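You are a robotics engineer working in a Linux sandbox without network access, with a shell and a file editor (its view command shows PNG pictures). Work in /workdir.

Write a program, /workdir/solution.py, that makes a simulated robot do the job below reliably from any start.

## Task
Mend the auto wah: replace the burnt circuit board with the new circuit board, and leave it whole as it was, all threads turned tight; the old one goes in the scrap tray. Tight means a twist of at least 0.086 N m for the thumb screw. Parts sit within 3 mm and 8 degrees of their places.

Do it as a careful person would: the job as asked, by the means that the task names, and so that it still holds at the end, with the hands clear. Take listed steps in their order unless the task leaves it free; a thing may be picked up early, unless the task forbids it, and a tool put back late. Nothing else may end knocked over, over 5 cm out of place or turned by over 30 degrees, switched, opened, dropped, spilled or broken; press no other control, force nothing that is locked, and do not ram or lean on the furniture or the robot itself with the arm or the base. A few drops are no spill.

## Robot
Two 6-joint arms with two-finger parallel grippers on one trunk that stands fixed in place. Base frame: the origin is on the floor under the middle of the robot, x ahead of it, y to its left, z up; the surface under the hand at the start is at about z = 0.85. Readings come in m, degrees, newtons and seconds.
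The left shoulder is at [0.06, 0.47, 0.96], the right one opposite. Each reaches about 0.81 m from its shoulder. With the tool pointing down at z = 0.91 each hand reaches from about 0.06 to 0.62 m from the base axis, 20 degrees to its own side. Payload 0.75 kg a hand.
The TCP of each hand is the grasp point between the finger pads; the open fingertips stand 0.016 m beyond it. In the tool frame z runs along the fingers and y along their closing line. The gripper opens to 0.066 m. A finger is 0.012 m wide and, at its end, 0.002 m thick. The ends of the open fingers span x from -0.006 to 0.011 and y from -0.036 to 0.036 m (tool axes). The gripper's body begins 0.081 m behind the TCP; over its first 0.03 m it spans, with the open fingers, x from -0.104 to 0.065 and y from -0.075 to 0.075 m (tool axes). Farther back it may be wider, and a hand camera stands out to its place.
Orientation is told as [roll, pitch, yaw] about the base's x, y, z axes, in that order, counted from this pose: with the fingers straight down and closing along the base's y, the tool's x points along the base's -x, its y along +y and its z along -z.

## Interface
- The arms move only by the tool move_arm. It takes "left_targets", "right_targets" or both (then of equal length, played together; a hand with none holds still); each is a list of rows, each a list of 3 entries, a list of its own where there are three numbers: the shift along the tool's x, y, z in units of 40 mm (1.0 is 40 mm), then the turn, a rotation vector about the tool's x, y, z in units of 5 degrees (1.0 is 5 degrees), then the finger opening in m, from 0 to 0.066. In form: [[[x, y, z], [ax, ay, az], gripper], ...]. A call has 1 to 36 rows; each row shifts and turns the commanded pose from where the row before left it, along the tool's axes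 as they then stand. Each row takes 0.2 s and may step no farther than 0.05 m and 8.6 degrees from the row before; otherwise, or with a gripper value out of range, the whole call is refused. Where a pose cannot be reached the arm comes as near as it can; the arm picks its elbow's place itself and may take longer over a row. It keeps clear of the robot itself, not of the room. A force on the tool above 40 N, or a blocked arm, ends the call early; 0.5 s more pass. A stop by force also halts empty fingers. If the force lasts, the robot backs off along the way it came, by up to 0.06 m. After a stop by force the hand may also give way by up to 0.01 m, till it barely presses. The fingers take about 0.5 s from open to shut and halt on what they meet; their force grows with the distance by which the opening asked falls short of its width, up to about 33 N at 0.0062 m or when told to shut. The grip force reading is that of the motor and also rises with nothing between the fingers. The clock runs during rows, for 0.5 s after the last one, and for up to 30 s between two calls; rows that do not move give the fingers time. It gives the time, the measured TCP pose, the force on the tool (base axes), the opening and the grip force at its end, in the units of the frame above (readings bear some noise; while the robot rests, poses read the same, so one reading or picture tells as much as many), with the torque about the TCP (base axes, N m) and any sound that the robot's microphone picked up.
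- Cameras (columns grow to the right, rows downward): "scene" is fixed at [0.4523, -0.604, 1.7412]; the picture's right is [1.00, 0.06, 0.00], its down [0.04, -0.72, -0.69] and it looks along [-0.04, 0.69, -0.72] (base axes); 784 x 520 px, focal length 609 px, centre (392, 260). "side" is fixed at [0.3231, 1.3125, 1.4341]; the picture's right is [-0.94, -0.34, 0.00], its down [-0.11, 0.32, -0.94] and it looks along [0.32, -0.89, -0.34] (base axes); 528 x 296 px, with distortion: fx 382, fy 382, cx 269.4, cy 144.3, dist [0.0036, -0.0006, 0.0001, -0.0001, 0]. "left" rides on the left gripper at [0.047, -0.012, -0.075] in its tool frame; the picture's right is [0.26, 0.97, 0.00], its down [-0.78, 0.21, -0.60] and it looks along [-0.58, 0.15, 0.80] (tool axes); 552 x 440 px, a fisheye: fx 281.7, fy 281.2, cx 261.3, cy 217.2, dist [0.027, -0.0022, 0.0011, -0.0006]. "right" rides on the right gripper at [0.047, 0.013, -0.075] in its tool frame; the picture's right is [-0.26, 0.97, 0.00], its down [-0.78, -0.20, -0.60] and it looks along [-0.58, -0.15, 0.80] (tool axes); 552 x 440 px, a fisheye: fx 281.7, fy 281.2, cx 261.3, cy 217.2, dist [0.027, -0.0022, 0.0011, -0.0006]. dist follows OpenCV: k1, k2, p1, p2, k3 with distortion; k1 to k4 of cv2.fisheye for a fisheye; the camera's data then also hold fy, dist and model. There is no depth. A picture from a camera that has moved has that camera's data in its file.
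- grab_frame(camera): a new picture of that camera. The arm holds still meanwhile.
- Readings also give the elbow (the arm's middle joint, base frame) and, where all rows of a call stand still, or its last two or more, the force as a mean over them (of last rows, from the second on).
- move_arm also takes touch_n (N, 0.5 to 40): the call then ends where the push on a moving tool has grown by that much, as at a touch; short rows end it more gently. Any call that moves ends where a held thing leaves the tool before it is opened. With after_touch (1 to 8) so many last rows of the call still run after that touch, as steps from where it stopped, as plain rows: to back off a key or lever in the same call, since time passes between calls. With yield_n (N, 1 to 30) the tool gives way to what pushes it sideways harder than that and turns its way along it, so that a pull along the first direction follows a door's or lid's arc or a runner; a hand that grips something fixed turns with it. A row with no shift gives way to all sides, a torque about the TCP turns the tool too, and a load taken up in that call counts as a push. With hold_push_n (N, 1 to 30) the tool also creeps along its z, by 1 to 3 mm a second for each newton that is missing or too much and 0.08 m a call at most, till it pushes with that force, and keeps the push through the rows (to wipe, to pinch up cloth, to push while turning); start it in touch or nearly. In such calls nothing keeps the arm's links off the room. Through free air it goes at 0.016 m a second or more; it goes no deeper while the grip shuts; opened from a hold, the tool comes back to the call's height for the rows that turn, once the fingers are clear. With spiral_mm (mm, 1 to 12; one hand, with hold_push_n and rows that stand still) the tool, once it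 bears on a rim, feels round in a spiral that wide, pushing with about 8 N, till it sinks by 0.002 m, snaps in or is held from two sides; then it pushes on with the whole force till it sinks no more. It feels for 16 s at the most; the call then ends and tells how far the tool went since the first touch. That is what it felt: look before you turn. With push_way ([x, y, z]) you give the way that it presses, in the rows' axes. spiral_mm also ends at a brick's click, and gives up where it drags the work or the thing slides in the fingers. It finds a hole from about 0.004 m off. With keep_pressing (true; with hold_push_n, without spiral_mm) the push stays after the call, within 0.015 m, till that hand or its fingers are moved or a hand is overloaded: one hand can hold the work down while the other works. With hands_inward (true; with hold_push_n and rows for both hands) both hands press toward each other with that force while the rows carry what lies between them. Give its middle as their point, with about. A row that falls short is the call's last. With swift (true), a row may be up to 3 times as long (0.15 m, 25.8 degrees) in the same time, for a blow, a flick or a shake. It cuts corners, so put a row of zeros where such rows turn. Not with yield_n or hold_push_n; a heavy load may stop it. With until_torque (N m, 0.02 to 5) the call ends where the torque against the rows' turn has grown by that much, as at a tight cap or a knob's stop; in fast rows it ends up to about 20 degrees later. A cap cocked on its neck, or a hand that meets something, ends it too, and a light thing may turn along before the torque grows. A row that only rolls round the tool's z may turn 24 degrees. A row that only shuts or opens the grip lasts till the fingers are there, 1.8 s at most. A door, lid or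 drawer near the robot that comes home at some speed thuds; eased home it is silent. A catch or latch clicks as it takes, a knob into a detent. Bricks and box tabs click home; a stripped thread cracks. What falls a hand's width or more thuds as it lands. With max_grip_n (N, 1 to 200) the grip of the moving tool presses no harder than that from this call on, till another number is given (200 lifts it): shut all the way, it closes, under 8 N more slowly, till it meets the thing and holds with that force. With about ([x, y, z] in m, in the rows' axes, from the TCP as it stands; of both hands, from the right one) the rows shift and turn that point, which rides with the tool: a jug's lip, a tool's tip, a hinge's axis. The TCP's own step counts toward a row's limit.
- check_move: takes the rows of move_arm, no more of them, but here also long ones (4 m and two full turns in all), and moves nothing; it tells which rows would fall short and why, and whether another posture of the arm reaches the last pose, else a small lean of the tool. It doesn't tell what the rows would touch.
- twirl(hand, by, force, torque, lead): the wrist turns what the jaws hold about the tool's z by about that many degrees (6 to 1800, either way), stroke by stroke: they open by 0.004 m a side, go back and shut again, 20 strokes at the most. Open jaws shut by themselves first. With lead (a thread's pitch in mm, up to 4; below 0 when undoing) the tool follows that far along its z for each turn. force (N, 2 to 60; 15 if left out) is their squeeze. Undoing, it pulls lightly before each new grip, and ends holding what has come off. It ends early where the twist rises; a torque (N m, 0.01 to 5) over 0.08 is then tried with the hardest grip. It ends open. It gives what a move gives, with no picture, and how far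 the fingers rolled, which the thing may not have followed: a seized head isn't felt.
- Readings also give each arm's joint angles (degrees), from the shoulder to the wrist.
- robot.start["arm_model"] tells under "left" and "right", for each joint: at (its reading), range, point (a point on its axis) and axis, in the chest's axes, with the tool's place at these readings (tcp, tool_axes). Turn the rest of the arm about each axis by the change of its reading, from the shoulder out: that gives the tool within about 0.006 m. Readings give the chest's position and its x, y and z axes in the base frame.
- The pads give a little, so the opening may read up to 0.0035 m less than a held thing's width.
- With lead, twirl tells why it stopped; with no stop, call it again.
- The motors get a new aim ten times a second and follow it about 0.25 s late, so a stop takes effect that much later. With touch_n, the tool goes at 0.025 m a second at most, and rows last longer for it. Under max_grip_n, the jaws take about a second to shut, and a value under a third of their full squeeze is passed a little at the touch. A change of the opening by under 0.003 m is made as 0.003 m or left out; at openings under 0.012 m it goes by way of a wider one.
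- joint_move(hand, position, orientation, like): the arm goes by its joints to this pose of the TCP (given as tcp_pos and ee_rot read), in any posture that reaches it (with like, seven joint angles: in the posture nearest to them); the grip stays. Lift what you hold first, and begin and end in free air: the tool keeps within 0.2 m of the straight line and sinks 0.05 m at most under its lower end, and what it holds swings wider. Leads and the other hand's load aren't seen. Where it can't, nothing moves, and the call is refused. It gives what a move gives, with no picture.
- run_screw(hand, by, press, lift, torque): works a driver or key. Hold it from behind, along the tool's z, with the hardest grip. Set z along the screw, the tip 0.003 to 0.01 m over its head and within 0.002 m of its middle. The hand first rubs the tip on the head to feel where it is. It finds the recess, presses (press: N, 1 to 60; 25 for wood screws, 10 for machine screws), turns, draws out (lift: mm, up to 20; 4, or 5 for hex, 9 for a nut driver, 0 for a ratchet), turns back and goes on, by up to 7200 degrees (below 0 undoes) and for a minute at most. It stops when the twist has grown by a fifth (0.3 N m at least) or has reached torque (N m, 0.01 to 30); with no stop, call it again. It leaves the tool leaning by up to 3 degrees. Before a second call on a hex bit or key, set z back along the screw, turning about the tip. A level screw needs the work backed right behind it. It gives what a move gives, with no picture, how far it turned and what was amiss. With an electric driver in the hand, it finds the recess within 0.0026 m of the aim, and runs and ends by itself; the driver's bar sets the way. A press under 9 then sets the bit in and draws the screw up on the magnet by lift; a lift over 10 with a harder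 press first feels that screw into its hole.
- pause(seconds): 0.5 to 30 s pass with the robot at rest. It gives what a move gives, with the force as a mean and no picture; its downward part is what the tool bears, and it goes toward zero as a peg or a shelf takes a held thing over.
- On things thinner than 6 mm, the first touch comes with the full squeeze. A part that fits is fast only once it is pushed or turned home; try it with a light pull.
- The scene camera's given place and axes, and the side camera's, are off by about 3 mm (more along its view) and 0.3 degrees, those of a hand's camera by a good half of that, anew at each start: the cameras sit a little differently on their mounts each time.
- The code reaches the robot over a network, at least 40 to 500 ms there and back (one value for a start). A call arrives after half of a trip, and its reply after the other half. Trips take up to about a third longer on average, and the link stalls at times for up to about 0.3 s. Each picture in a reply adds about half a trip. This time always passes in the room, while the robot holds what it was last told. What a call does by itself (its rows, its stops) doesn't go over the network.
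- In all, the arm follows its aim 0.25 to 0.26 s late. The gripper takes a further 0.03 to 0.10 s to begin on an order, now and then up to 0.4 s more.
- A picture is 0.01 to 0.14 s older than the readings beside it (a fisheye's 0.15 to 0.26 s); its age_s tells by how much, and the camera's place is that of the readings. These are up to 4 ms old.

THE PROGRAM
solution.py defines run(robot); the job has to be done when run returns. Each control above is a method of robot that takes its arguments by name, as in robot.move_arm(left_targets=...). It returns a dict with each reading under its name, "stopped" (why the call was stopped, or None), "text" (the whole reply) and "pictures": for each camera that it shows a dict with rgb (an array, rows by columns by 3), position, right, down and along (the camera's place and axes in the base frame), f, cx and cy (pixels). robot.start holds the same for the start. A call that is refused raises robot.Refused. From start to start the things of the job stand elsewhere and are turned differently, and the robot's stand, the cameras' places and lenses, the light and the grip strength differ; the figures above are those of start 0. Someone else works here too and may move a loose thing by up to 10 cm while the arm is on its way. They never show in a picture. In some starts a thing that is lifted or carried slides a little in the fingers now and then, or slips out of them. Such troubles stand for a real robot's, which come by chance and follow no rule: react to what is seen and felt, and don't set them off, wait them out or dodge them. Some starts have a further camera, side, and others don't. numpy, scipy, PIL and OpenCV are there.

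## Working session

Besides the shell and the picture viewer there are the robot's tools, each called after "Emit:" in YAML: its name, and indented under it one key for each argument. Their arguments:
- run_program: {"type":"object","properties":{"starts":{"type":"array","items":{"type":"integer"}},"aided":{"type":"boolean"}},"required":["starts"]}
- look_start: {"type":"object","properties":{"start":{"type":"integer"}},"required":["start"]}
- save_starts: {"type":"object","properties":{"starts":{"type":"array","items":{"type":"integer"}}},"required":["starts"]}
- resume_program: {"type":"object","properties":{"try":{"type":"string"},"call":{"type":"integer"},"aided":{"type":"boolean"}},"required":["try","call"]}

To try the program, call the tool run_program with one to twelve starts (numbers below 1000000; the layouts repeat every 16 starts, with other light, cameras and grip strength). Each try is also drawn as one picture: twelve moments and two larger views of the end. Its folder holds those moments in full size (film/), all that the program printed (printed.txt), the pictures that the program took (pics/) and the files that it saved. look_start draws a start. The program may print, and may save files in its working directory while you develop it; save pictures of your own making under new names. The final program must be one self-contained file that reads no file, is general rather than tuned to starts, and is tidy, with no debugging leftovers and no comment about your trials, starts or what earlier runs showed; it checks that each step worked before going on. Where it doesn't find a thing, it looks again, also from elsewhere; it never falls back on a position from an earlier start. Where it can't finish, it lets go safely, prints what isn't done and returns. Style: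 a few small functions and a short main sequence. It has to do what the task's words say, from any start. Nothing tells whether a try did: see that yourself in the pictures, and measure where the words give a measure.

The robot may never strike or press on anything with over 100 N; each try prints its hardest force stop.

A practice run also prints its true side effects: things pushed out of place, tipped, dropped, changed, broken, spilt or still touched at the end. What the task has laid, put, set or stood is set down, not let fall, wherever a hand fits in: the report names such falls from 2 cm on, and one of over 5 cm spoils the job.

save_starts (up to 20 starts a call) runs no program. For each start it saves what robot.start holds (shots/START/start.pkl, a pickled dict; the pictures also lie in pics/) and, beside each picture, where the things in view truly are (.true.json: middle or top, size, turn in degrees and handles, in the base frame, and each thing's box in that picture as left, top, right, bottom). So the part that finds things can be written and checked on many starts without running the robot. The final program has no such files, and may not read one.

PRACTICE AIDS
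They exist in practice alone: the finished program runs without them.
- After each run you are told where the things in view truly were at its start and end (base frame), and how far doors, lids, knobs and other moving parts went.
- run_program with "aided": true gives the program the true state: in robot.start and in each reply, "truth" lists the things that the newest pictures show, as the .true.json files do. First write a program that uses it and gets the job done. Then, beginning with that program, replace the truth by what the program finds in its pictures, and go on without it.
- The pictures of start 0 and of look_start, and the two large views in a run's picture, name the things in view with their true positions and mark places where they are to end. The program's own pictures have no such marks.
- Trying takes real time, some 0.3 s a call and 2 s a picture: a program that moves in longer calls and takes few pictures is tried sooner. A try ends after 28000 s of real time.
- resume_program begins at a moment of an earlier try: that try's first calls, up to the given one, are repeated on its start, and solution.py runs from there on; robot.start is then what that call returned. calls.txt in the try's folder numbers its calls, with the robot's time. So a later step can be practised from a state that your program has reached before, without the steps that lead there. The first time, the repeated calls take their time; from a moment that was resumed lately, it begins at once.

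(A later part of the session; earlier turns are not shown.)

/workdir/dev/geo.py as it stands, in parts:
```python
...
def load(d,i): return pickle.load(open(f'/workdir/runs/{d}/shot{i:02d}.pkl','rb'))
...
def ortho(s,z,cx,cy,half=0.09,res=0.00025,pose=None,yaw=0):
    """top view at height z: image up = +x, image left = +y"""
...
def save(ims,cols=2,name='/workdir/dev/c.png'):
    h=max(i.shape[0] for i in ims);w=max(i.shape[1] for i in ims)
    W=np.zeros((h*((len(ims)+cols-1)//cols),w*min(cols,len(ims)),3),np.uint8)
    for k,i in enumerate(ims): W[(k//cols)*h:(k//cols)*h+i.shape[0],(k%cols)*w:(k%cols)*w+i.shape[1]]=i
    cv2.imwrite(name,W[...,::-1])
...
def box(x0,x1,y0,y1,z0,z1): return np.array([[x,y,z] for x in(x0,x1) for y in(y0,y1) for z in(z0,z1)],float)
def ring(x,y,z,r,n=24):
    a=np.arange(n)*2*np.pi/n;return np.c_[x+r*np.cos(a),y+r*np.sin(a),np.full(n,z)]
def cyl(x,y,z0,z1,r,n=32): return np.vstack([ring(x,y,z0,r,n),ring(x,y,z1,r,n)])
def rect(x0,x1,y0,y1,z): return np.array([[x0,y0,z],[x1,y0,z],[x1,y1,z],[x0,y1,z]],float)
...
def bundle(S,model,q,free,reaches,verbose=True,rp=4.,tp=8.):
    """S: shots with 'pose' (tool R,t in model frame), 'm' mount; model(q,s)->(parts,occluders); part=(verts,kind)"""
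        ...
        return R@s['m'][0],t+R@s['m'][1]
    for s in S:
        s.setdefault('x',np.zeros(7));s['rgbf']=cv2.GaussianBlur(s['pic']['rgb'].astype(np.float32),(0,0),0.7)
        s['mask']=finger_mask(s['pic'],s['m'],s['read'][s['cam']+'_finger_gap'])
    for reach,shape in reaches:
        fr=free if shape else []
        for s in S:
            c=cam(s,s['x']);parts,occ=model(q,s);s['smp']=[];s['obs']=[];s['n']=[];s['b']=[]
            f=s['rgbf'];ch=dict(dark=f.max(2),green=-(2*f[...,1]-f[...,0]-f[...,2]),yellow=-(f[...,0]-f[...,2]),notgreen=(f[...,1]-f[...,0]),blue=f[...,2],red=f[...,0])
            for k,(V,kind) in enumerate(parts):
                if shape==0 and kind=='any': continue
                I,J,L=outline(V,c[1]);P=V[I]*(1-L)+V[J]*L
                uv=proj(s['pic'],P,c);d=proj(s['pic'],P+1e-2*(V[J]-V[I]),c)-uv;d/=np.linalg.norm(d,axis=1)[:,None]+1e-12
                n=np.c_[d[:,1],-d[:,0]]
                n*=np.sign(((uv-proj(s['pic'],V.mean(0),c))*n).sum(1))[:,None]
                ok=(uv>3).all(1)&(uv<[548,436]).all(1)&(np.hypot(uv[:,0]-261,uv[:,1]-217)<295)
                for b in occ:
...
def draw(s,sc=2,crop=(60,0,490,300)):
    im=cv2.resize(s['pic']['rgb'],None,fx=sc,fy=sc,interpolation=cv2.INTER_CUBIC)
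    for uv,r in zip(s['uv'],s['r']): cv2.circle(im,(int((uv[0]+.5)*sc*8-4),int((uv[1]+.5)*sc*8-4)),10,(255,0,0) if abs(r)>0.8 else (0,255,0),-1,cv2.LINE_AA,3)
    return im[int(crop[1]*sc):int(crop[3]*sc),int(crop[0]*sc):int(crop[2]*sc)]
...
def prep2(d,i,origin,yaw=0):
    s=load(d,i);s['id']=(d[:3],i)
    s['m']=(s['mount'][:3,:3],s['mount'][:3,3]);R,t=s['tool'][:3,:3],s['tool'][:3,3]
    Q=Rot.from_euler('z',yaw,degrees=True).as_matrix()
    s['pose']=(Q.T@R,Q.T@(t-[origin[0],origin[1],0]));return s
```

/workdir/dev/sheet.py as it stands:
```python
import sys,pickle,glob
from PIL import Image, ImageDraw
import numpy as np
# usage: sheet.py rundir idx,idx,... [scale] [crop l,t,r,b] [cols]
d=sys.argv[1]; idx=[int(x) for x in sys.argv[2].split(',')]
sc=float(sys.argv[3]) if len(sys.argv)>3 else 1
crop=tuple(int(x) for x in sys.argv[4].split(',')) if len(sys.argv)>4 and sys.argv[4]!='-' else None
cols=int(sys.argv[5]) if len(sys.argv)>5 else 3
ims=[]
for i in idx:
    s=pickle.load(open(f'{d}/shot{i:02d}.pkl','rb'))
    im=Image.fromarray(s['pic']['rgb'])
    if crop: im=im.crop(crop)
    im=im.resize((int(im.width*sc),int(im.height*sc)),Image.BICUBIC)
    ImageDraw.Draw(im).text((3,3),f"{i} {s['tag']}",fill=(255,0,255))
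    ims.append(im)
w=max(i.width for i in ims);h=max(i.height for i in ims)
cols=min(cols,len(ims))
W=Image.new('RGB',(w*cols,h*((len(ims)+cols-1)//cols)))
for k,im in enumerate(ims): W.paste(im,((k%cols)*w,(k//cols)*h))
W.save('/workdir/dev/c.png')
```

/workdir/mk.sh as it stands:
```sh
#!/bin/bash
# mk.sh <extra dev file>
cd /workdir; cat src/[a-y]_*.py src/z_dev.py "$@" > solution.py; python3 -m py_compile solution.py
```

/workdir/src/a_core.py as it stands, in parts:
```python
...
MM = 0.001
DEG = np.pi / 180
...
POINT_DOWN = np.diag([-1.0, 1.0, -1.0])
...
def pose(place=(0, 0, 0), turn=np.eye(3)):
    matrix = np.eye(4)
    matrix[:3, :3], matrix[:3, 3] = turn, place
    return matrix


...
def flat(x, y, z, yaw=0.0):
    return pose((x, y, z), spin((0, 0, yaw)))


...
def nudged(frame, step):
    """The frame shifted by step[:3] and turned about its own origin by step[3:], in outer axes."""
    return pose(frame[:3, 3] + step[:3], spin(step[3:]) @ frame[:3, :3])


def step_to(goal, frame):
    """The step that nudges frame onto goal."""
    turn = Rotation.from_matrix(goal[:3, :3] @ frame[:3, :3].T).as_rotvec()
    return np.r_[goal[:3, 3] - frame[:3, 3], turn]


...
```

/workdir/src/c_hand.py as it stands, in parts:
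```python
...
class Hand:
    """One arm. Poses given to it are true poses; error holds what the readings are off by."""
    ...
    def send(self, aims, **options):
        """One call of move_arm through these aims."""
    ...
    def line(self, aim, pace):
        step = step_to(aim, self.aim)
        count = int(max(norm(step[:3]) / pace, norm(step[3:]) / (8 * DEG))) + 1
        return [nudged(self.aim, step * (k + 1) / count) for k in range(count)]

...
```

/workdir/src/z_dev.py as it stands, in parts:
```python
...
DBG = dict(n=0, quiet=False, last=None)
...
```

Emit:
run_program:
  starts: [3]
  aided: true

```text
start 3: the program ran to its end; ended at 322 s after 228 calls; force stops 0; side effects: none; picture: runs/013_start3/film.png
truly, at the start (base frame, m): new circuit board middle [0.289, -0.105, 0.859], turned -79.0 degrees; back plate middle [0.36, 0.07, 0.912], turned -90.0 degrees; thumb screw middle [0.36, 0.121, 0.91], turned -90.0 degrees; thumb screw middle [0.36, 0.019, 0.91], turned -90.0 degrees; wah scrap top [0.434, -0.112, 0.854], turned -72.0 degrees; wah pedal case middle [0.36, 0.07, 0.883], turned -90.0 degrees; scrap tray middle [0.434, -0.112, 0.864], turned -72.0 degrees; nine-volt battery middle [0.585, -0.065, 0.874], turned -117.0 degrees; test button middle [0.614, 0.162, 0.887], slid to -0.0 (shut 0.0, open 0.004); nine-volt battery middle [0.6, 0.03, 0.874], turned -98.0 degrees; battery tester middle [0.63, 0.14, 0.865], turned -90.0 degrees; tip tinner tin lid middle [0.59, 0.33, 0.865], turned -90.0 degrees; nine-volt battery middle [0.645, -0.005, 0.874], turned -56.0 degrees
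truly, at the end (base frame, m): new circuit board middle [0.289, -0.105, 0.859], turned -79.0 degrees; back plate middle [0.36, 0.07, 0.912], turned -90.0 degrees; thumb screw middle [0.36, 0.121, 0.91], turned -90.0 degrees; thumb screw middle [0.36, 0.019, 0.91], turned -90.0 degrees; wah scrap top [0.434, -0.112, 0.854], turned -72.0 degrees; wah pedal case middle [0.36, 0.07, 0.883], turned -90.0 degrees; guitar pick middle [0.546, 0.377, 0.851], turned 21.0 degrees; tip tinner tin lid middle [0.59, 0.33, 0.865], turned -90.0 degrees; tip tinner tin middle [0.59, 0.33, 0.857], turned -90.0 degrees; guitar pick middle [0.562, 0.43, 0.851], turned -16.0 degrees; test button middle [0.614, 0.162, 0.887], slid to -0.0 (shut 0.0, open 0.004); battery tester middle [0.63, 0.14, 0.865], turned -90.0 degrees; scrap tray middle [0.434, -0.112, 0.864], turned -72.0 degrees; old tone pot middle [0.624, 0.42, 0.875], turned -90.0 degrees; desoldering wick middle [0.669, 0.299, 0.854], turned -75.0 degrees; soldering jig middle [0.63, 0.45, 0.865], turned -90.0 degrees
truly, parts that move: test button slides from 0 (shut) to 4 (open) mm: -0 at the start, -0 to -0 on the way, -0 at the end
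ery tester', 'centre': [0.63, 0.14, 0.865], 'size': [0.11, 0.07, 0.03], 'yaw': -90.0, 'tilt': 0, 'foot_top_z': [0.85, 0.88]}, {'name': 'tip tinner tin lid', 'centre': [0.59, 0.33, 0.865], 'size': [0.044, 0.043, 0.006], 'yaw': -90.0, 'tilt': 0, 'foot_top_z': [0.862, 0.868]}, {'name': 'nine-volt battery', 'centre': [0.645, -0.005, 0.874], 'size': [0.026, 0.017, 0.048], 'yaw': -56.0, 'tilt': 0, 'foot_top_z': [0.85, 0.898]}], 'pictures': {}}
left hand would fall short: row 1 (row 1: joint 5 at its end (1 is at the shoulder); short by 0.648 m and 0.0 degrees; no clear posture reaches the last pose from here)
clock: 0.0
left_tcp_pos: [0.2667, 0.1124, 1.0872]
left_ee_rot: [0.8, 0.5, -0.1]
left_wrist_force: [0.7, -0.3, -1.0]
left_ft_torque: [0.0, -0.03, 0.02]
left_finger_gap: 0.066
left_grip_force: 0.2
left_joint angles: [60.0, 11.7, 0.0, 69.6, 0.1, 99.6, 59.8]
left_elbow: [0.1199, 0.3671, 1.242]
right_tcp_pos: [0.2762, -0.0848, 1.1157]
right_ee_rot: [-0.7, 0.5, 0.3]
right_wrist_force: [-0.5, -1.4, -0.9]
right_ft_torque: [0.04, -0.01, -0.02]
right_finger_gap: 0.066
right_grip_force: 0.0
right_joint angles: [60.7, 20.3, 0.0, 51.3, 0.1, 109.2, 60.4]
right_elbow: [0.138, -0.3311, 1.221]
chest position: [0.0, -0.0001, 0.96]
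chest axes: [[1.0, 0.0, 0.0], [0.0, 1.0, 0.0], [0.0, 0.0, 1.0]]
tan 0.5 1 0 [3.4 2.4 2.8 3.3 2.5 2.5 2.3 2.3 1.7 2.2 1.6 1.8 2.3 2.8] sd 0.47
tan 0.5 1 3 [2.9 1.6 2.1 2.6 1.7 2.2 1.8 2.3 2.6 3.  2.2 2.6 2.9 1.8] sd 0.43
tan 0.5 6 0 [3.  2.4 2.5 2.1 2.6 2.6 2.4 2.4 2.8 2.4 1.8 2.2 2.1 1.5] sd 0.33
tan 1.5 1 0 [3.  3.  3.  3.  3.  3.4 2.6 2.7 2.4 3.  2.4 2.8 2.2 2.9] sd 0.33
tan 1.5 1 3 [3.2 3.  3.7 3.4 3.1 3.3 3.  3.  2.8 2.5 2.4 2.5 2.4 2.7] sd 0.40
tan 1.5 8 0 [ 2.3  2.6  2.5  2.1  1.   1.2  1.4  1.6  1.  -0.5  0.4  0.3 -0.4 -1. ] sd 1.02
tan 0.2 1 0 [-0.1 -0.8 -0.6 -0.4 -1.6 -1.4 -1.3 -1.1 -1.1 -1.  -0.9 -0.7 -0.5 -0.7] sd 0.35
rad 0.5 1 0 [10.4 10.8 11.2 10.9 10.5 10.8 10.9  9.4  9.7 10.1 10.5 10.8 10.5 10.7] sd 0.50
rad 0.5 1 3 [10.2 10.5 10.3 10.6 10.6 11.1 10.1 10.4 10.7  9.6  9.9 10.2 10.4 10.7] sd 0.38
rad 0.5 6 0 [10.  10.3 10.  10.4 10.5 10.8 10.7 10.6 10.8 10.5 10.8 11.1 11.2 10.4] sd 0.30
rad 1.5 1 0 [10.8 10.1 10.  10.7 11.1 11.1 11.3 11.4 11.5 10.5 11.  10.1 10.5 10.3] sd 0.50
rad 1.5 1 3 [10.9 10.8 10.8 10.9 11.5 11.3 11.5 10.  11.3 11.1 10.9 10.9 11.4 11.2] sd 0.39
rad 1.5 8 0 [11.2 10.5 10.4  9.6  9.6  9.1  9.4  9.3  8.8  8.3  8.3  8.3  7.5  7.9] sd 0.79
rad 0.2 1 0 [8.1 8.1 7.4 7.8 7.8 7.9 7.5 7.5 7.7 7.6 7.5 7.6 7.7 7.2] sd 0.19
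```

```bash
cd /workdir && cat > dev/e7.py <<'EOF'
def down(x,y,z,yaw=0): return flat(x,y,z,yaw)@pose(turn=POINT_DOWN)
U=np.array([MM]*3+[DEG]*3)
def run(robot):
    DBG['quiet']=True
    R=Hand(robot,'right');L=Hand(robot,'left')
    def show(t): print(t,L.reply['left_tcp_pos'],L.reply['left_ee_rot'],L.reply['left_wrist_force'],(step_to(L.aim,L.read)/U).round(1))
    show('start');L.send([L.aim]*5);show('zero');L.send([L.aim]*5);show('zero')
    L.send([nudged(L.aim,np.r_[0,0,.002,0,0,0])]);show('up2')
    c=np.array([0.40,0.47,0.96])
    L.send(L.line(down(0.35,0.3,0.96),0.03));show('a')
    L.send(L.line(down(0.40,0.44,0.96),0.03));L.send(L.line(down(0.40,0.46,0.96),0.005));show('b')
    def series(name,d,n,k):
        out=[]
        for i in range(n):
            L.send([nudged(L.aim,np.array(d)*U)]);out.append(k())
        print(name,np.round(out,2).tolist());show(name)
    series('y.2',[0,.2,0,0,0,0],50,lambda:L.read[1,3]*1e3)
    series('y1',[0,1,0,0,0,0],20,lambda:L.read[1,3]*1e3)
    series('y.5',[0,.5,0,0,0,0],20,lambda:L.read[1,3]*1e3)
    series('yaw.3',[0,0,0,0,0,.3],12,lambda:L.reply['left_ee_rot'][2])
    series('yaw.1',[0,0,0,0,0,.1],20,lambda:L.reply['left_ee_rot'][2])
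    series('yaw.04',[0,0,0,0,0,.04],20,lambda:L.reply['left_ee_rot'][2])
    series('yaw.14',[0,0,0,0,0,.14],20,lambda:L.reply['left_ee_rot'][2])
EOF
./mk.sh dev/e7.py
```

```text
(no output)
```

Emit:
run_program:
  starts: [3]
  aided: true

```text
start 3: the program ran to its end; ended at 146 s after 168 calls; force stops 0; side effects: none; picture: runs/014_start3/film.png
truly, at the start (base frame, m): new circuit board middle [0.289, -0.105, 0.859], turned -79.0 degrees; back plate middle [0.36, 0.07, 0.912], turned -90.0 degrees; thumb screw middle [0.36, 0.121, 0.91], turned -90.0 degrees; thumb screw middle [0.36, 0.019, 0.91], turned -90.0 degrees; wah scrap top [0.434, -0.112, 0.854], turned -72.0 degrees; wah pedal case middle [0.36, 0.07, 0.883], turned -90.0 degrees; scrap tray middle [0.434, -0.112, 0.864], turned -72.0 degrees; nine-volt battery middle [0.585, -0.065, 0.874], turned -117.0 degrees; test button middle [0.614, 0.162, 0.887], slid to -0.0 (shut 0.0, open 0.004); nine-volt battery middle [0.6, 0.03, 0.874], turned -98.0 degrees; battery tester middle [0.63, 0.14, 0.865], turned -90.0 degrees; tip tinner tin lid middle [0.59, 0.33, 0.865], turned -90.0 degrees; nine-volt battery middle [0.645, -0.005, 0.874], turned -56.0 degrees
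truly, at the end (base frame, m): new circuit board middle [0.289, -0.105, 0.859], turned -79.0 degrees; back plate middle [0.36, 0.07, 0.912], turned -90.0 degrees; thumb screw middle [0.36, 0.121, 0.91], turned -90.0 degrees; thumb screw middle [0.36, 0.019, 0.91], turned -90.0 degrees; wah scrap top [0.434, -0.112, 0.854], turned -72.0 degrees; guitar pick middle [0.562, 0.43, 0.851], turned -16.0 degrees; guitar pick middle [0.546, 0.377, 0.851], turned 21.0 degrees; jack socket middle [0.626, 0.48, 0.883], turned -90.0 degrees; soldering jig middle [0.63, 0.45, 0.865], turned -90.0 degrees; old tone pot middle [0.624, 0.42, 0.875], turned -90.0 degrees; tip tinner tin lid middle [0.59, 0.33, 0.865], turned -90.0 degrees; tip tinner tin middle [0.59, 0.33, 0.857], turned -90.0 degrees; wah pedal case middle [0.36, 0.07, 0.883], turned -90.0 degrees; scrap tray middle [0.434, -0.112, 0.864], turned -72.0 degrees; desoldering wick middle [0.669, 0.299, 0.854], turned -75.0 degrees; nine-volt battery middle [0.585, -0.065, 0.874], turned -117.0 degrees
truly, parts that move: test button slides from 0 (shut) to 4 (open) mm: -0 at the start, -0 to -0 on the way, -0 at the end
start [0.2667, 0.1124, 1.0872] [0.8, 0.5, -0.1] [0.7, -0.3, -1.0] [0. 0. 0. 0. 0. 0.]
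zero [0.2664, 0.1123, 1.0872] [0.7, 0.5, -0.2] [0.2, 0.4, 0.3] [ 0.3  0.1  0.   0.1 -0.   0.1]
zero [0.2664, 0.1123, 1.0872] [0.7, 0.5, -0.2] [0.2, 0.1, -0.1] [ 0.3  0.1  0.   0.1 -0.   0.1]
up2 [0.266, 0.113, 1.0877] [0.9, 0.6, -0.2] [-2.8, 3.1, -3.9] [ 0.7 -0.6  1.5 -0.1 -0.1  0.1]
a [0.3494, 0.2991, 0.9576] [0.0, 0.7, 0.0] [7.6, -4.5, 0.4] [ 0.6  0.9  2.4  0.  -0.7  0. ]
b [0.3996, 0.4579, 0.9584] [-0.8, 0.1, -0.2] [-2.4, -0.3, -1.2] [ 0.4  2.1  1.6  0.8 -0.1  0.2]
y.2 [458.2, 458.2, 458.2, 458.2, 458.4, 459.7, 459.8, 459.8, 459.8, 459.8, 459.9, 459.9, 459.9, 460.6, 460.6, 460.6, 460.6, 460.6, 462.0, 462.0, 462.0, 462.0, 462.0, 462.1, 462.1, 463.0, 463.0, 463.0, 463.1, 463.1, 463.1, 464.4, 464.4, 464.4, 464.4, 465.4, 465.5, 465.5, 465.5, 466.6, 466.6, 466.6, 466.7, 466.7, 466.7, 466.7, 466.7, 466.8, 467.5, 467.8]
y.2 [0.3996, 0.4678, 0.9575] [-0.9, 0.2, -0.2] [-1.0, -0.7, -1.1] [ 0.4  2.2  2.5  0.9 -0.2  0.2]
y1 [467.8, 469.8, 470.8, 471.5, 472.2, 473.5, 474.7, 475.7, 476.8, 477.8, 478.7, 479.5, 480.4, 481.2, 481.3, 483.3, 484.0, 484.8, 486.0, 487.3]
y1 [0.399, 0.4873, 0.9576] [-0.9, 0.2, -0.2] [-1.3, -0.2, -0.1] [ 1.   2.7  2.4  0.9 -0.2  0.2]
y.5 [488.0, 488.1, 489.2, 489.8, 489.8, 490.4, 490.4, 491.1, 491.9, 492.4, 492.4, 493.1, 493.6, 493.6, 493.6, 495.4, 495.5, 496.4, 496.4, 497.3]
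y.5 [0.3992, 0.4973, 0.9576] [-0.9, 0.1, -0.2] [-2.0, -1.0, -1.0] [ 0.8  2.7  2.4  0.9 -0.1  0.2]
yaw.3 [-0.2, -0.2, 0.5, 0.6, 1.1, 1.3, 1.6, 1.6, 2.2, 2.2, 2.8, 3.2]
yaw.3 [0.399, 0.4984, 0.9576] [-1.2, 0.2, 3.2] [-0.9, -0.3, 0.5] [ 1.   1.6  2.4  1.2 -0.1  0.4]
yaw.1 [3.2, 3.5, 3.5, 4.1, 4.1, 4.1, 4.1, 4.1, 4.3, 4.3, 4.3, 4.3, 4.3, 4.7, 4.7, 4.9, 4.9, 4.9, 4.9, 5.1]
yaw.1 [0.3992, 0.4981, 0.9573] [-1.1, 0.3, 5.1] [0.6, -0.4, 3.1] [ 0.8  1.9  2.7  1.1 -0.2  0.5]
yaw.04 [5.1, 5.1, 5.1, 5.1, 5.2, 5.2, 5.2, 5.3, 5.4, 5.4, 6.0, 6.0, 6.0, 6.0, 6.0, 6.0, 6.0, 5.9, 6.0, 6.0]
yaw.04 [0.3991, 0.4985, 0.9571] [-1.0, 0.3, 6.0] [1.5, 0.8, 0.1] [ 0.9  1.5  2.9  1.  -0.2  0.4]
yaw.14 [6.2, 6.2, 6.4, 6.4, 6.7, 6.7, 6.9, 6.9, 7.1, 7.1, 7.8, 7.8, 7.8, 7.8, 8.3, 8.3, 8.5, 8.5, 8.5, 8.7]
yaw.14 [0.3989, 0.4986, 0.9572] [-1.0, 0.4, 8.7] [2.2, 0.0, 1.3] [ 1.1  1.4  2.8  1.1 -0.2  0.5]
```

```bash
cd /workdir && cat > dev/e7.py <<'EOF'
def down(x,y,z,yaw=0): return flat(x,y,z,yaw)@pose(turn=POINT_DOWN)
U=np.array([MM]*3+[DEG]*3)
def run(robot):
    DBG['quiet']=True
    R=Hand(robot,'right');L=Hand(robot,'left')
    L.send(L.line(down(0.35,0.3,0.96),0.03))
    L.send(L.line(down(0.40,0.44,0.96),0.03));L.send(L.line(down(0.40,0.46,0.96),0.005))
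    base=L.aim
    def series(name,back,d,n,k,mid=1,hold=0):
        out=[]
        for i in range(n):
            t=np.array(d)*i*U;b=np.array(back)*U
            L.send([nudged(base,-b)]*3+[nudged(base,-b+(t+b)*(j+1)/mid) for j in range(mid)]+[nudged(base,t)]*hold);out.append(k())
        print(name,np.round(out,2).tolist())
    y=lambda:L.read[1,3]*1e3-460
    series('same',[0,10,0,0,0,0],[0]*6,14,y)
    series('same hold',[0,10,0,0,0,0],[0]*6,14,y,1,4)
    series('same slow',[0,10,0,0,0,0],[0]*6,14,y,10,0)
    series('scan',[0,10,0,0,0,0],[0,.1,0,0,0,0],30,y)
    series('scan slow',[0,10,0,0,0,0],[0,.1,0,0,0,0],30,y,10)
    w=lambda:L.reply['left_ee_rot'][2]
    series('yaw same',[0,0,0,0,0,3],[0]*6,12,w)
    series('yaw scan',[0,0,0,0,0,3],[0,0,0,0,0,.05],30,w)
EOF
./mk.sh dev/e7.py
```

```text
(no output)
```

Emit:
run_program:
  starts: [3]
  aided: true

```text
start 3: the program ran to its end; ended at 304 s after 147 calls; force stops 0; side effects: none; picture: runs/015_start3/film.png
truly, at the start (base frame, m): new circuit board middle [0.289, -0.105, 0.859], turned -79.0 degrees; back plate middle [0.36, 0.07, 0.912], turned -90.0 degrees; thumb screw middle [0.36, 0.121, 0.91], turned -90.0 degrees; thumb screw middle [0.36, 0.019, 0.91], turned -90.0 degrees; wah scrap top [0.434, -0.112, 0.854], turned -72.0 degrees; wah pedal case middle [0.36, 0.07, 0.883], turned -90.0 degrees; scrap tray middle [0.434, -0.112, 0.864], turned -72.0 degrees; nine-volt battery middle [0.585, -0.065, 0.874], turned -117.0 degrees; test button middle [0.614, 0.162, 0.887], slid to -0.0 (shut 0.0, open 0.004); nine-volt battery middle [0.6, 0.03, 0.874], turned -98.0 degrees; battery tester middle [0.63, 0.14, 0.865], turned -90.0 degrees; tip tinner tin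 lid middle [0.59, 0.33, 0.865], turned -90.0 degrees; nine-volt battery middle [0.645, -0.005, 0.874], turned -56.0 degrees
truly, at the end (base frame, m): new circuit board middle [0.289, -0.105, 0.859], turned -79.0 degrees; back plate middle [0.36, 0.07, 0.912], turned -90.0 degrees; thumb screw middle [0.36, 0.121, 0.91], turned -90.0 degrees; thumb screw middle [0.36, 0.019, 0.91], turned -90.0 degrees; wah scrap top [0.434, -0.112, 0.854], turned -72.0 degrees; guitar pick middle [0.562, 0.43, 0.851], turned -16.0 degrees; guitar pick middle [0.546, 0.377, 0.851], turned 21.0 degrees; old tone pot middle [0.624, 0.42, 0.875], turned -90.0 degrees; jack socket middle [0.626, 0.48, 0.883], turned -90.0 degrees; tip tinner tin lid middle [0.59, 0.33, 0.865], turned -90.0 degrees; soldering jig middle [0.63, 0.45, 0.865], turned -90.0 degrees; tip tinner tin middle [0.59, 0.33, 0.857], turned -90.0 degrees; wah pedal case middle [0.36, 0.07, 0.883], turned -90.0 degrees; scrap tray middle [0.434, -0.112, 0.864], turned -72.0 degrees; desoldering wick middle [0.669, 0.299, 0.854], turned -75.0 degrees; test button middle [0.614, 0.162, 0.887], slid to -0.0 (shut 0.0, open 0.004)
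truly, parts that move: test button slides from 0 (shut) to 4 (open) mm: -0 at the start, -0 to -0 on the way, -0 at the end
same [-1.7, -1.2, -1.9, -1.4, -1.9, -1.4, -2.0, -1.5, -2.1, -1.6, -1.4, -1.9, -1.5, -2.1]
same hold [-1.7, -1.9, -1.9, -2.6, -3.0, -1.7, -2.4, -2.1, -1.9, -1.6, -3.1, -3.3, -2.8, -2.6]
same slow [-2.8, -2.6, -2.0, -2.4, -1.5, -2.7, -2.6, -2.6, -2.5, -2.8, -2.2, -3.4, -2.7, -2.3]
scan [-1.1, -0.7, -0.9, -1.5, -1.9, -1.0, -1.5, -2.0, -2.2, -1.5, -1.4, -1.4, -0.6, -0.8, -0.8, -0.8, -0.6, -0.5, -0.3, -1.0, -0.9, -0.7, -0.8, -0.4, -1.2, -0.2, 0.3, 0.2, -0.1, -0.2]
scan slow [-2.0, -2.4, -1.4, -2.9, -3.4, -3.3, -3.2, -1.9, -1.8, -1.6, -1.6, -2.0, -2.1, -1.9, -2.3, -2.2, -2.2, -1.7, -1.6, -2.0, -1.1, -1.1, -1.5, -1.1, -1.9, -0.5, -1.4, -0.5, -0.1, 0.0]
yaw same [-0.1, -0.2, -0.2, -0.1, -0.3, 0.0, -0.1, -0.2, -0.3, 0.0, -0.3, -0.1]
yaw scan [-0.2, -0.4, -0.1, 0.1, -0.1, 0.2, 0.1, 0.3, 0.3, 0.3, 0.1, 0.2, 0.4, 0.2, 0.4, 0.4, 0.4, 0.4, 0.8, 0.5, 0.5, 0.8, 0.6, 0.8, 0.9, 0.8, 0.8, 1.0, 0.9, 1.2]
```

```bash
cd /workdir && python3 - <<'EOF'
import re
s=open('dev/geo.py').read()
s=s.replace("blue=f[...,2],red=f[...,0])","blue=f[...,1]-f[...,2],red=f[...,1]-f[...,0],g2=1.5*(f[...,0]-f[...,1]),blue2=(f[...,0]+f[...,1]-2*f[...,2])/2)")
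open('dev/geo.py','w').write(s)
EOF
cat > dev/b5.py <<'EOF'
import sys;sys.path.insert(0,'/workdir/dev')
from geo import *
def rbox(x0,x1,y0,y1,z0,z1,r): return np.vstack([box(x0,x1,y0+r,y1-r,z0+r,z1-r),box(x0+r,x1-r,y0,y1,z0+r,z1-r),box(x0+r,x1-r,y0+r,y1-r,z0,z1),box(x0+r*.29,x1-r*.29,y0+r*.29,y1-r*.29,z0+r,z1-r),box(x0+r*.29,x1-r*.29,y0+r,y1-r,z0+r*.29,z1-r*.29),box(x0+r,x1-r,y0+r*.29,y1-r*.29,z0+r*.29,z1-r*.29)])
q=dict(px=.025,py=.01375,cy=-.016,cx=0.,t=.0023,h=.8916,sx=.017,ey=.006,ky=.0255,kr=.0092,kz=.902,x0=-.0245,x1=.020,y0=-.029,y1=-.003,z1=.9026,r=.0015,ox=0.,oy=0.)
def model(q,s):
    g=type('q',(),q)
    walls=[box(-.047,-.0443,-.0595,.0595,.858,.9077),box(.0443,.047,-.0595,.0595,.858,.9077),box(-.047,.047,-.0595,-.0569,.858,.9077),box(-.047,.047,.0569,.0595,.858,.9077)]
    parts=[(rect(-.047,.047,-.0595,.0595,.908),'any'),(rect(-.044,.044,-.0566,.0566,.908),'any')]
    parts+=[(ring(0,k*.051,.908,.005,16),'any') for k in(-1,1)]
    K=cyl(0,g.ky,.8856,g.kz,g.kr)
    parts+=[(rect(-.033,.033,-.045,.045,.8856)+[g.ox,g.oy,0],'g2'),(ring(0,g.ky,g.kz,g.kr),'any')]
    bars=[]
    for a in(-1,1):
        for b in(-1,1):
            bars+=[box(*sorted([g.cx+a*g.sx,g.cx+a*(g.px+g.t)]),*sorted([g.cy+b*g.py,g.cy+b*(g.py+g.t)]),.8856,g.h),box(*sorted([g.cx+a*g.px,g.cx+a*(g.px+g.t)]),*sorted([g.cy+b*g.ey,g.cy+b*(g.py+g.t)]),.8856,g.h)]
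    if s['id'][0]=='010':
        B=rbox(g.x0,g.x1,g.y0,g.y1,.8856,g.z1,g.r)
        return parts+[(B,'blue')],walls+[K,B]+bars
    return parts+[(b,'dark') for b in bars],walls+[K]+bars
S=[prep2('011_start3',i,(.36,.07)) for i in [47,48,49,50,51,52,53,54]]+[prep2('010_start3',i,(.36,.07)) for i in range(32,39)]
for s in S: s['bw']=1
q=bundle(S,model,q,[k for k in q],[(4,1),(3,1),(2,1),(2,1)],rp=1,tp=1)
save([draw(S[i],2.2,(120,0,440,260)) for i in (1,3,5,9,12,14)],3)
EOF
python3 dev/b5.py; python3 - <<'EOF'
import pickle
for i in range(16):
    s=pickle.load(open(f'/workdir/shots/{i}/start.pkl','rb'));print(i,s['left_tcp_pos'],s['left_ee_rot'],s['right_tcp_pos'],s['right_ee_rot'],s['pictures']['scene']['position'],list(s['pictures']))
EOF
```

```text
('011', 47) rot [ 0.4 -0.3  0.3] toolrot [-0.4 -0.3 -0.3] t [ 0.2 -0.1 -0.3] b 0.2 n 394 med 0.13
('011', 48) rot [ 0.4 -0.3  0.3] toolrot [-0.4 -0.3 -0.3] t [ 0.1 -0.2 -0.2] b 0.27 n 349 med 0.16
('011', 49) rot [ 0.1 -0.5  0.3] toolrot [-0.5  0.1 -0.3] t [ 0.  -0.1 -0.3] b 0.29 n 420 med 0.16
('011', 50) rot [ 0.1 -0.1  0.3] toolrot [ 0.1  0.1 -0.3] t [-0.   0.1 -0. ] b 0.28 n 412 med 0.14
('011', 51) rot [ 0.3 -0.3  0.3] toolrot [-0.4  0.1 -0.3] t [ 0.3 -0.2 -0.1] b 0.34 n 397 med 0.13
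('011', 52) rot [ 0.5 -0.1  0.4] toolrot [ 0.  -0.5 -0.4] t [ 0.2  0.1 -0.3] b 0.04 n 336 med 0.14
('011', 53) rot [ 0.6 -0.2  0.2] toolrot [ 0.2 -0.6 -0.2] t [ 0.   0.3 -0.1] b 0.06 n 272 med 0.15
('011', 54) rot [ 0.  -0.  -0.1] toolrot [ 0.  -0.   0.1] t [-0.1 -0.3  0.2] b 0.27 n 253 med 0.14
('010', 32) rot [0.4 0.  0.2] toolrot [-0.4  0.  -0.2] t [ 0.1 -1.2  0.5] b 0.0 n 447 med 0.15
('010', 33) rot [ 0.4  0.1 -0.1] toolrot [-0.4  0.1  0.1] t [ 0.  -0.7 -0.1] b 0.0 n 360 med 0.13
('010', 34) rot [ 0.4 -0.  -0.3] toolrot [-0.4 -0.   0.3] t [ 0.1 -0.7  0.2] b 0.0 n 346 med 0.15
('010', 35) rot [ 0.2 -0.1 -0.1] toolrot [-0.1  0.2  0.1] t [-0.2 -0.9 -0.2] b 0.0 n 400 med 0.13
('010', 36) rot [ 0.2  0.2 -0.2] toolrot [ 0.2 -0.2  0.2] t [-0.3 -0.7 -0.3] b 0.0 n 385 med 0.14
('010', 37) rot [ 0.3  0.2 -0.2] toolrot [-0.   0.4  0.2] t [ 0.2 -1.   0.2] b 0.0 n 384 med 0.14
('010', 38) rot [ 0.5  0.3 -0. ] toolrot [-0.4 -0.4  0. ] t [ 0.4 -0.7 -0.1] b 0.0 n 441 med 0.17
{'px': 24.89, 'py': 13.91, 'cy': -15.71, 'cx': -0.12, 't': 2.38, 'h': 892.19, 'sx': 16.92, 'ey': 5.91, 'ky': 25.5, 'kr': 9.15, 'kz': 901.88, 'x0': -24.11, 'x1': 20.18, 'y0': -28.53, 'y1': -2.66, 'z1': 903.6, 'r': 1.9, 'ox': -0.05, 'oy': 0.28}
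0 [0.306, 0.1775, 1.1143] [0.6, 0.7, -0.2] [0.2784, -0.0779, 1.0869] [-0.7, 0.4, 0.2] [ 0.4523 -0.604   1.7412] ['scene', 'right', 'left', 'side']
1 [0.2968, 0.1931, 1.0879] [0.7, 0.5, -0.1] [0.2814, -0.0632, 1.1117] [-0.8, 0.5, 0.3] [0.7992 1.1232 1.8376] ['scene', 'right', 'left', 'side']
2 [0.2984, 0.1891, 1.1275] [0.6, 0.6, -0.2] [0.2854, -0.0443, 1.0864] [-0.9, 0.5, 0.2] [ 0.5269 -0.7248  1.4818] ['scene', 'right', 'left', 'side']
3 [0.2667, 0.1124, 1.0872] [0.8, 0.5, -0.1] [0.2762, -0.0848, 1.1157] [-0.7, 0.5, 0.3] [ 0.3388 -0.784   1.3272] ['scene', 'right', 'left', 'side']
4 [0.3071, 0.1747, 1.0874] [0.6, 0.6, -0.2] [0.2782, -0.0749, 1.0866] [-0.9, 0.5, 0.2] [ 0.7096 -0.4455  1.8373] ['scene', 'right', 'left', 'side']
5 [0.2718, 0.0982, 1.0868] [0.8, 0.4, -0.2] [0.3007, -0.1861, 1.0879] [-0.6, 0.6, 0.2] [ 0.504  -0.4932  1.9051] ['scene', 'right', 'left', 'side']
6 [0.281, 0.0675, 1.0866] [0.8, 0.4, -0.2] [0.3944, -0.321, 1.0884] [-0.1, 0.7, 0.0] [ 0.857  -0.6327  1.7797] ['scene', 'right', 'left', 'side']
7 [0.2697, 0.103, 1.0874] [0.7, 0.5, -0.3] [0.2621, -0.1198, 1.1215] [-0.7, 0.4, 0.2] [0.4751 1.3064 2.103 ] ['scene', 'right', 'left', 'side']
8 [0.3361, 0.2481, 1.0877] [0.5, 0.7, 0.0] [0.2833, -0.0536, 1.086] [-0.9, 0.6, 0.3] [ 0.5505 -0.6562  1.6348] ['scene', 'right', 'left', 'side']
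9 [0.3315, 0.2547, 1.0878] [0.5, 0.8, -0.1] [0.2875, -0.0274, 1.0858] [-0.9, 0.5, 0.2] [ 0.3597 -0.7187  1.3183] ['scene', 'right', 'left', 'side']
10 [0.2764, 0.0844, 1.0866] [0.8, 0.4, -0.1] [0.3112, -0.1676, 1.0874] [-0.7, 0.5, 0.2] [ 0.4839 -0.6753  1.6929] ['scene', 'right', 'left', 'side']
11 [0.3776, 0.3164, 1.0877] [0.3, 0.8, -0.1] [0.2855, -0.0437, 1.0865] [-0.8, 0.5, 0.2] [ 0.7198 -0.5798  1.7538] ['scene', 'right', 'left', 'side']
12 [0.3327, 0.2535, 1.0875] [0.6, 0.7, -0.1] [0.285, -0.046, 1.0862] [-0.9, 0.4, 0.2] [ 0.8761 -0.6447  2.0932] ['scene', 'right', 'left', 'side']
13 [0.2781, 0.0779, 1.0865] [0.8, 0.4, -0.1] [0.3083, -0.172, 1.0874] [-0.7, 0.6, 0.3] [ 0.5093 -0.6272  1.8137] ['scene', 'right', 'left', 'side']
14 [0.3104, 0.1684, 1.0875] [0.6, 0.6, -0.2] [0.2863, -0.0369, 1.0864] [-0.8, 0.4, 0.2] [ 0.718  -0.4778  1.8306] ['scene', 'right', 'left', 'side']
15 [0.2999, 0.1876, 1.0876] [0.7, 0.6, -0.2] [0.272, -0.0961, 1.1184] [-0.7, 0.4, 0.2] [ 0.9271 -0.5139  1.785 ] ['scene', 'right', 'left', 'side']
```

View /workdir/dev/c.png

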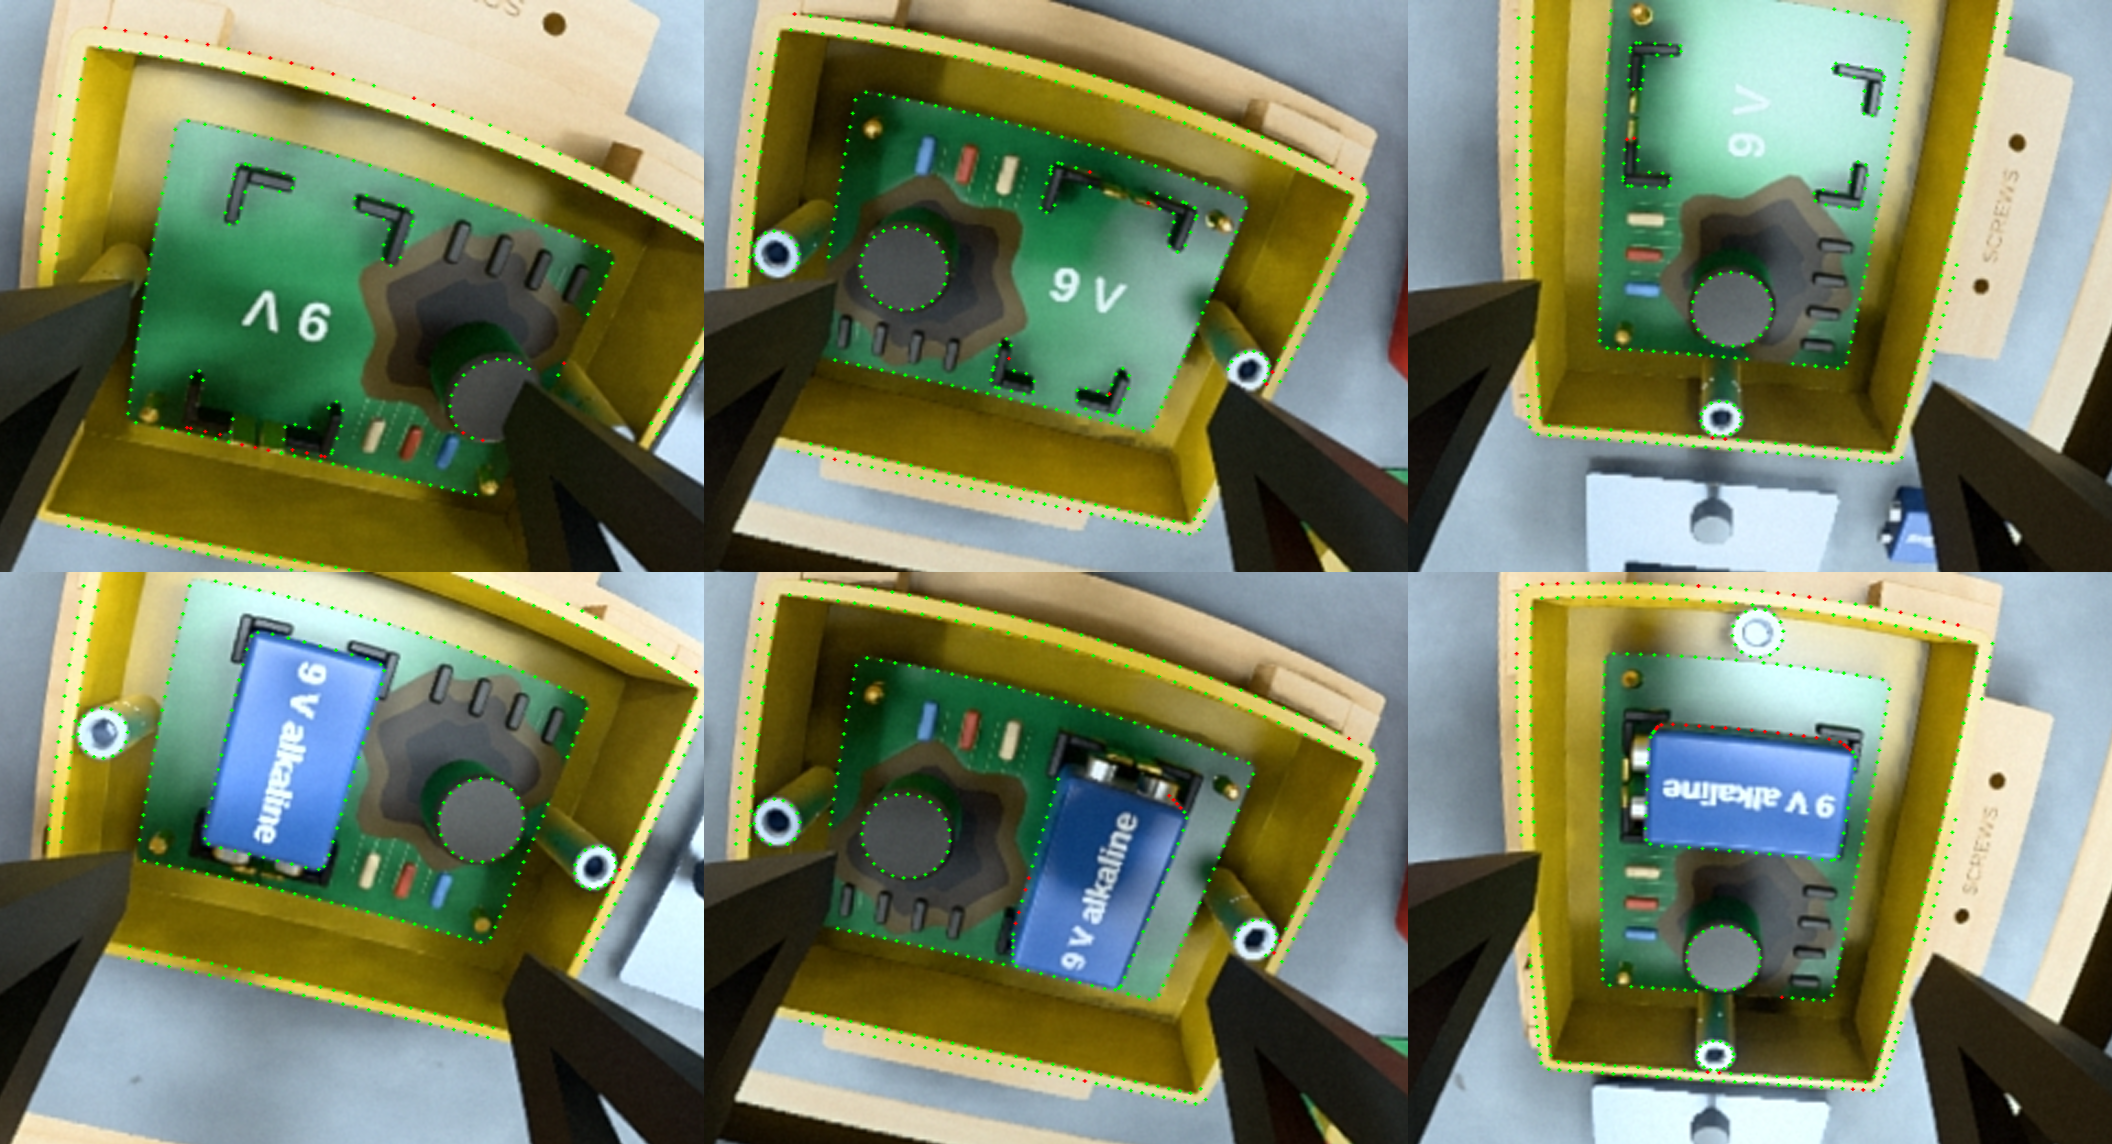

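```bash
cd /workdir && python3 dev/sheet.py runs/010_start3 26,27,28,29,30,31 1.2 - 3
```

```text
(no output)
```

View /workdir/dev/c.png

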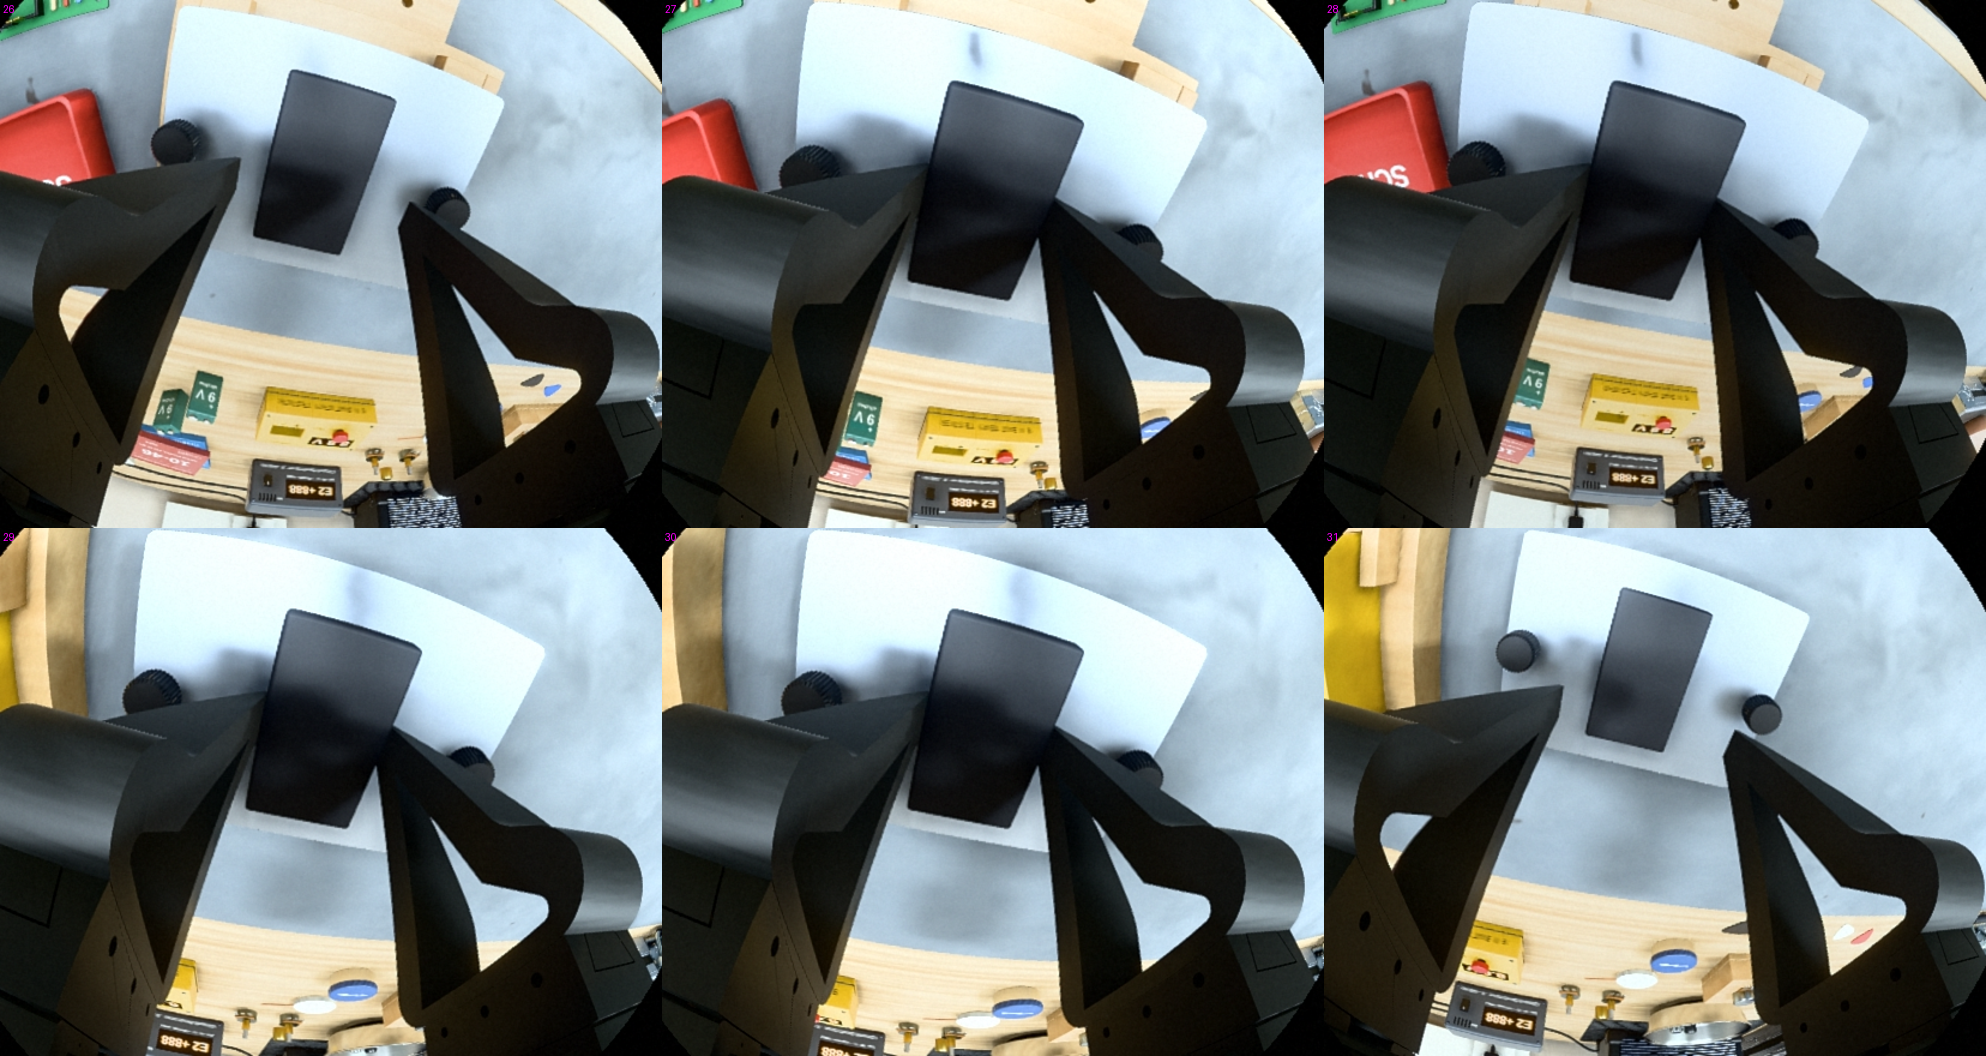

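```bash
cd /workdir && cat > dev/tops.py <<'EOF'
import sys;sys.path.insert(0,'/workdir/dev')
from geo import *
import json
ims=[]
for i in range(16):
    s=pickle.load(open(f'/workdir/shots/{i}/start.pkl','rb'))
    T=json.load(open(f'/workdir/shots/{i}/pics/000_scene.true.json'))
    T=T if isinstance(T,list) else T['things']
    P=[t for t in T if t['name'] in('wah pedal case','back plate')][0]['centre']
    im=ortho(dict(pic=s['pictures']['scene']),.85,P[0],P[1],.4,.0016)[90:380]
    cv2.putText(im,str(i),(5,25),0,0.9,(255,0,255),2);ims.append(im)
save(ims,4,'/workdir/dev/c2.png')
EOF
ls shots/0/pics; python3 dev/tops.py
```

```text
000_left.json
000_left.png
000_left.true.json
000_right.json
000_right.png
000_right.true.json
000_scene.json
000_scene.png
000_scene.true.json
000_side.json
000_side.png
000_side.true.json
```

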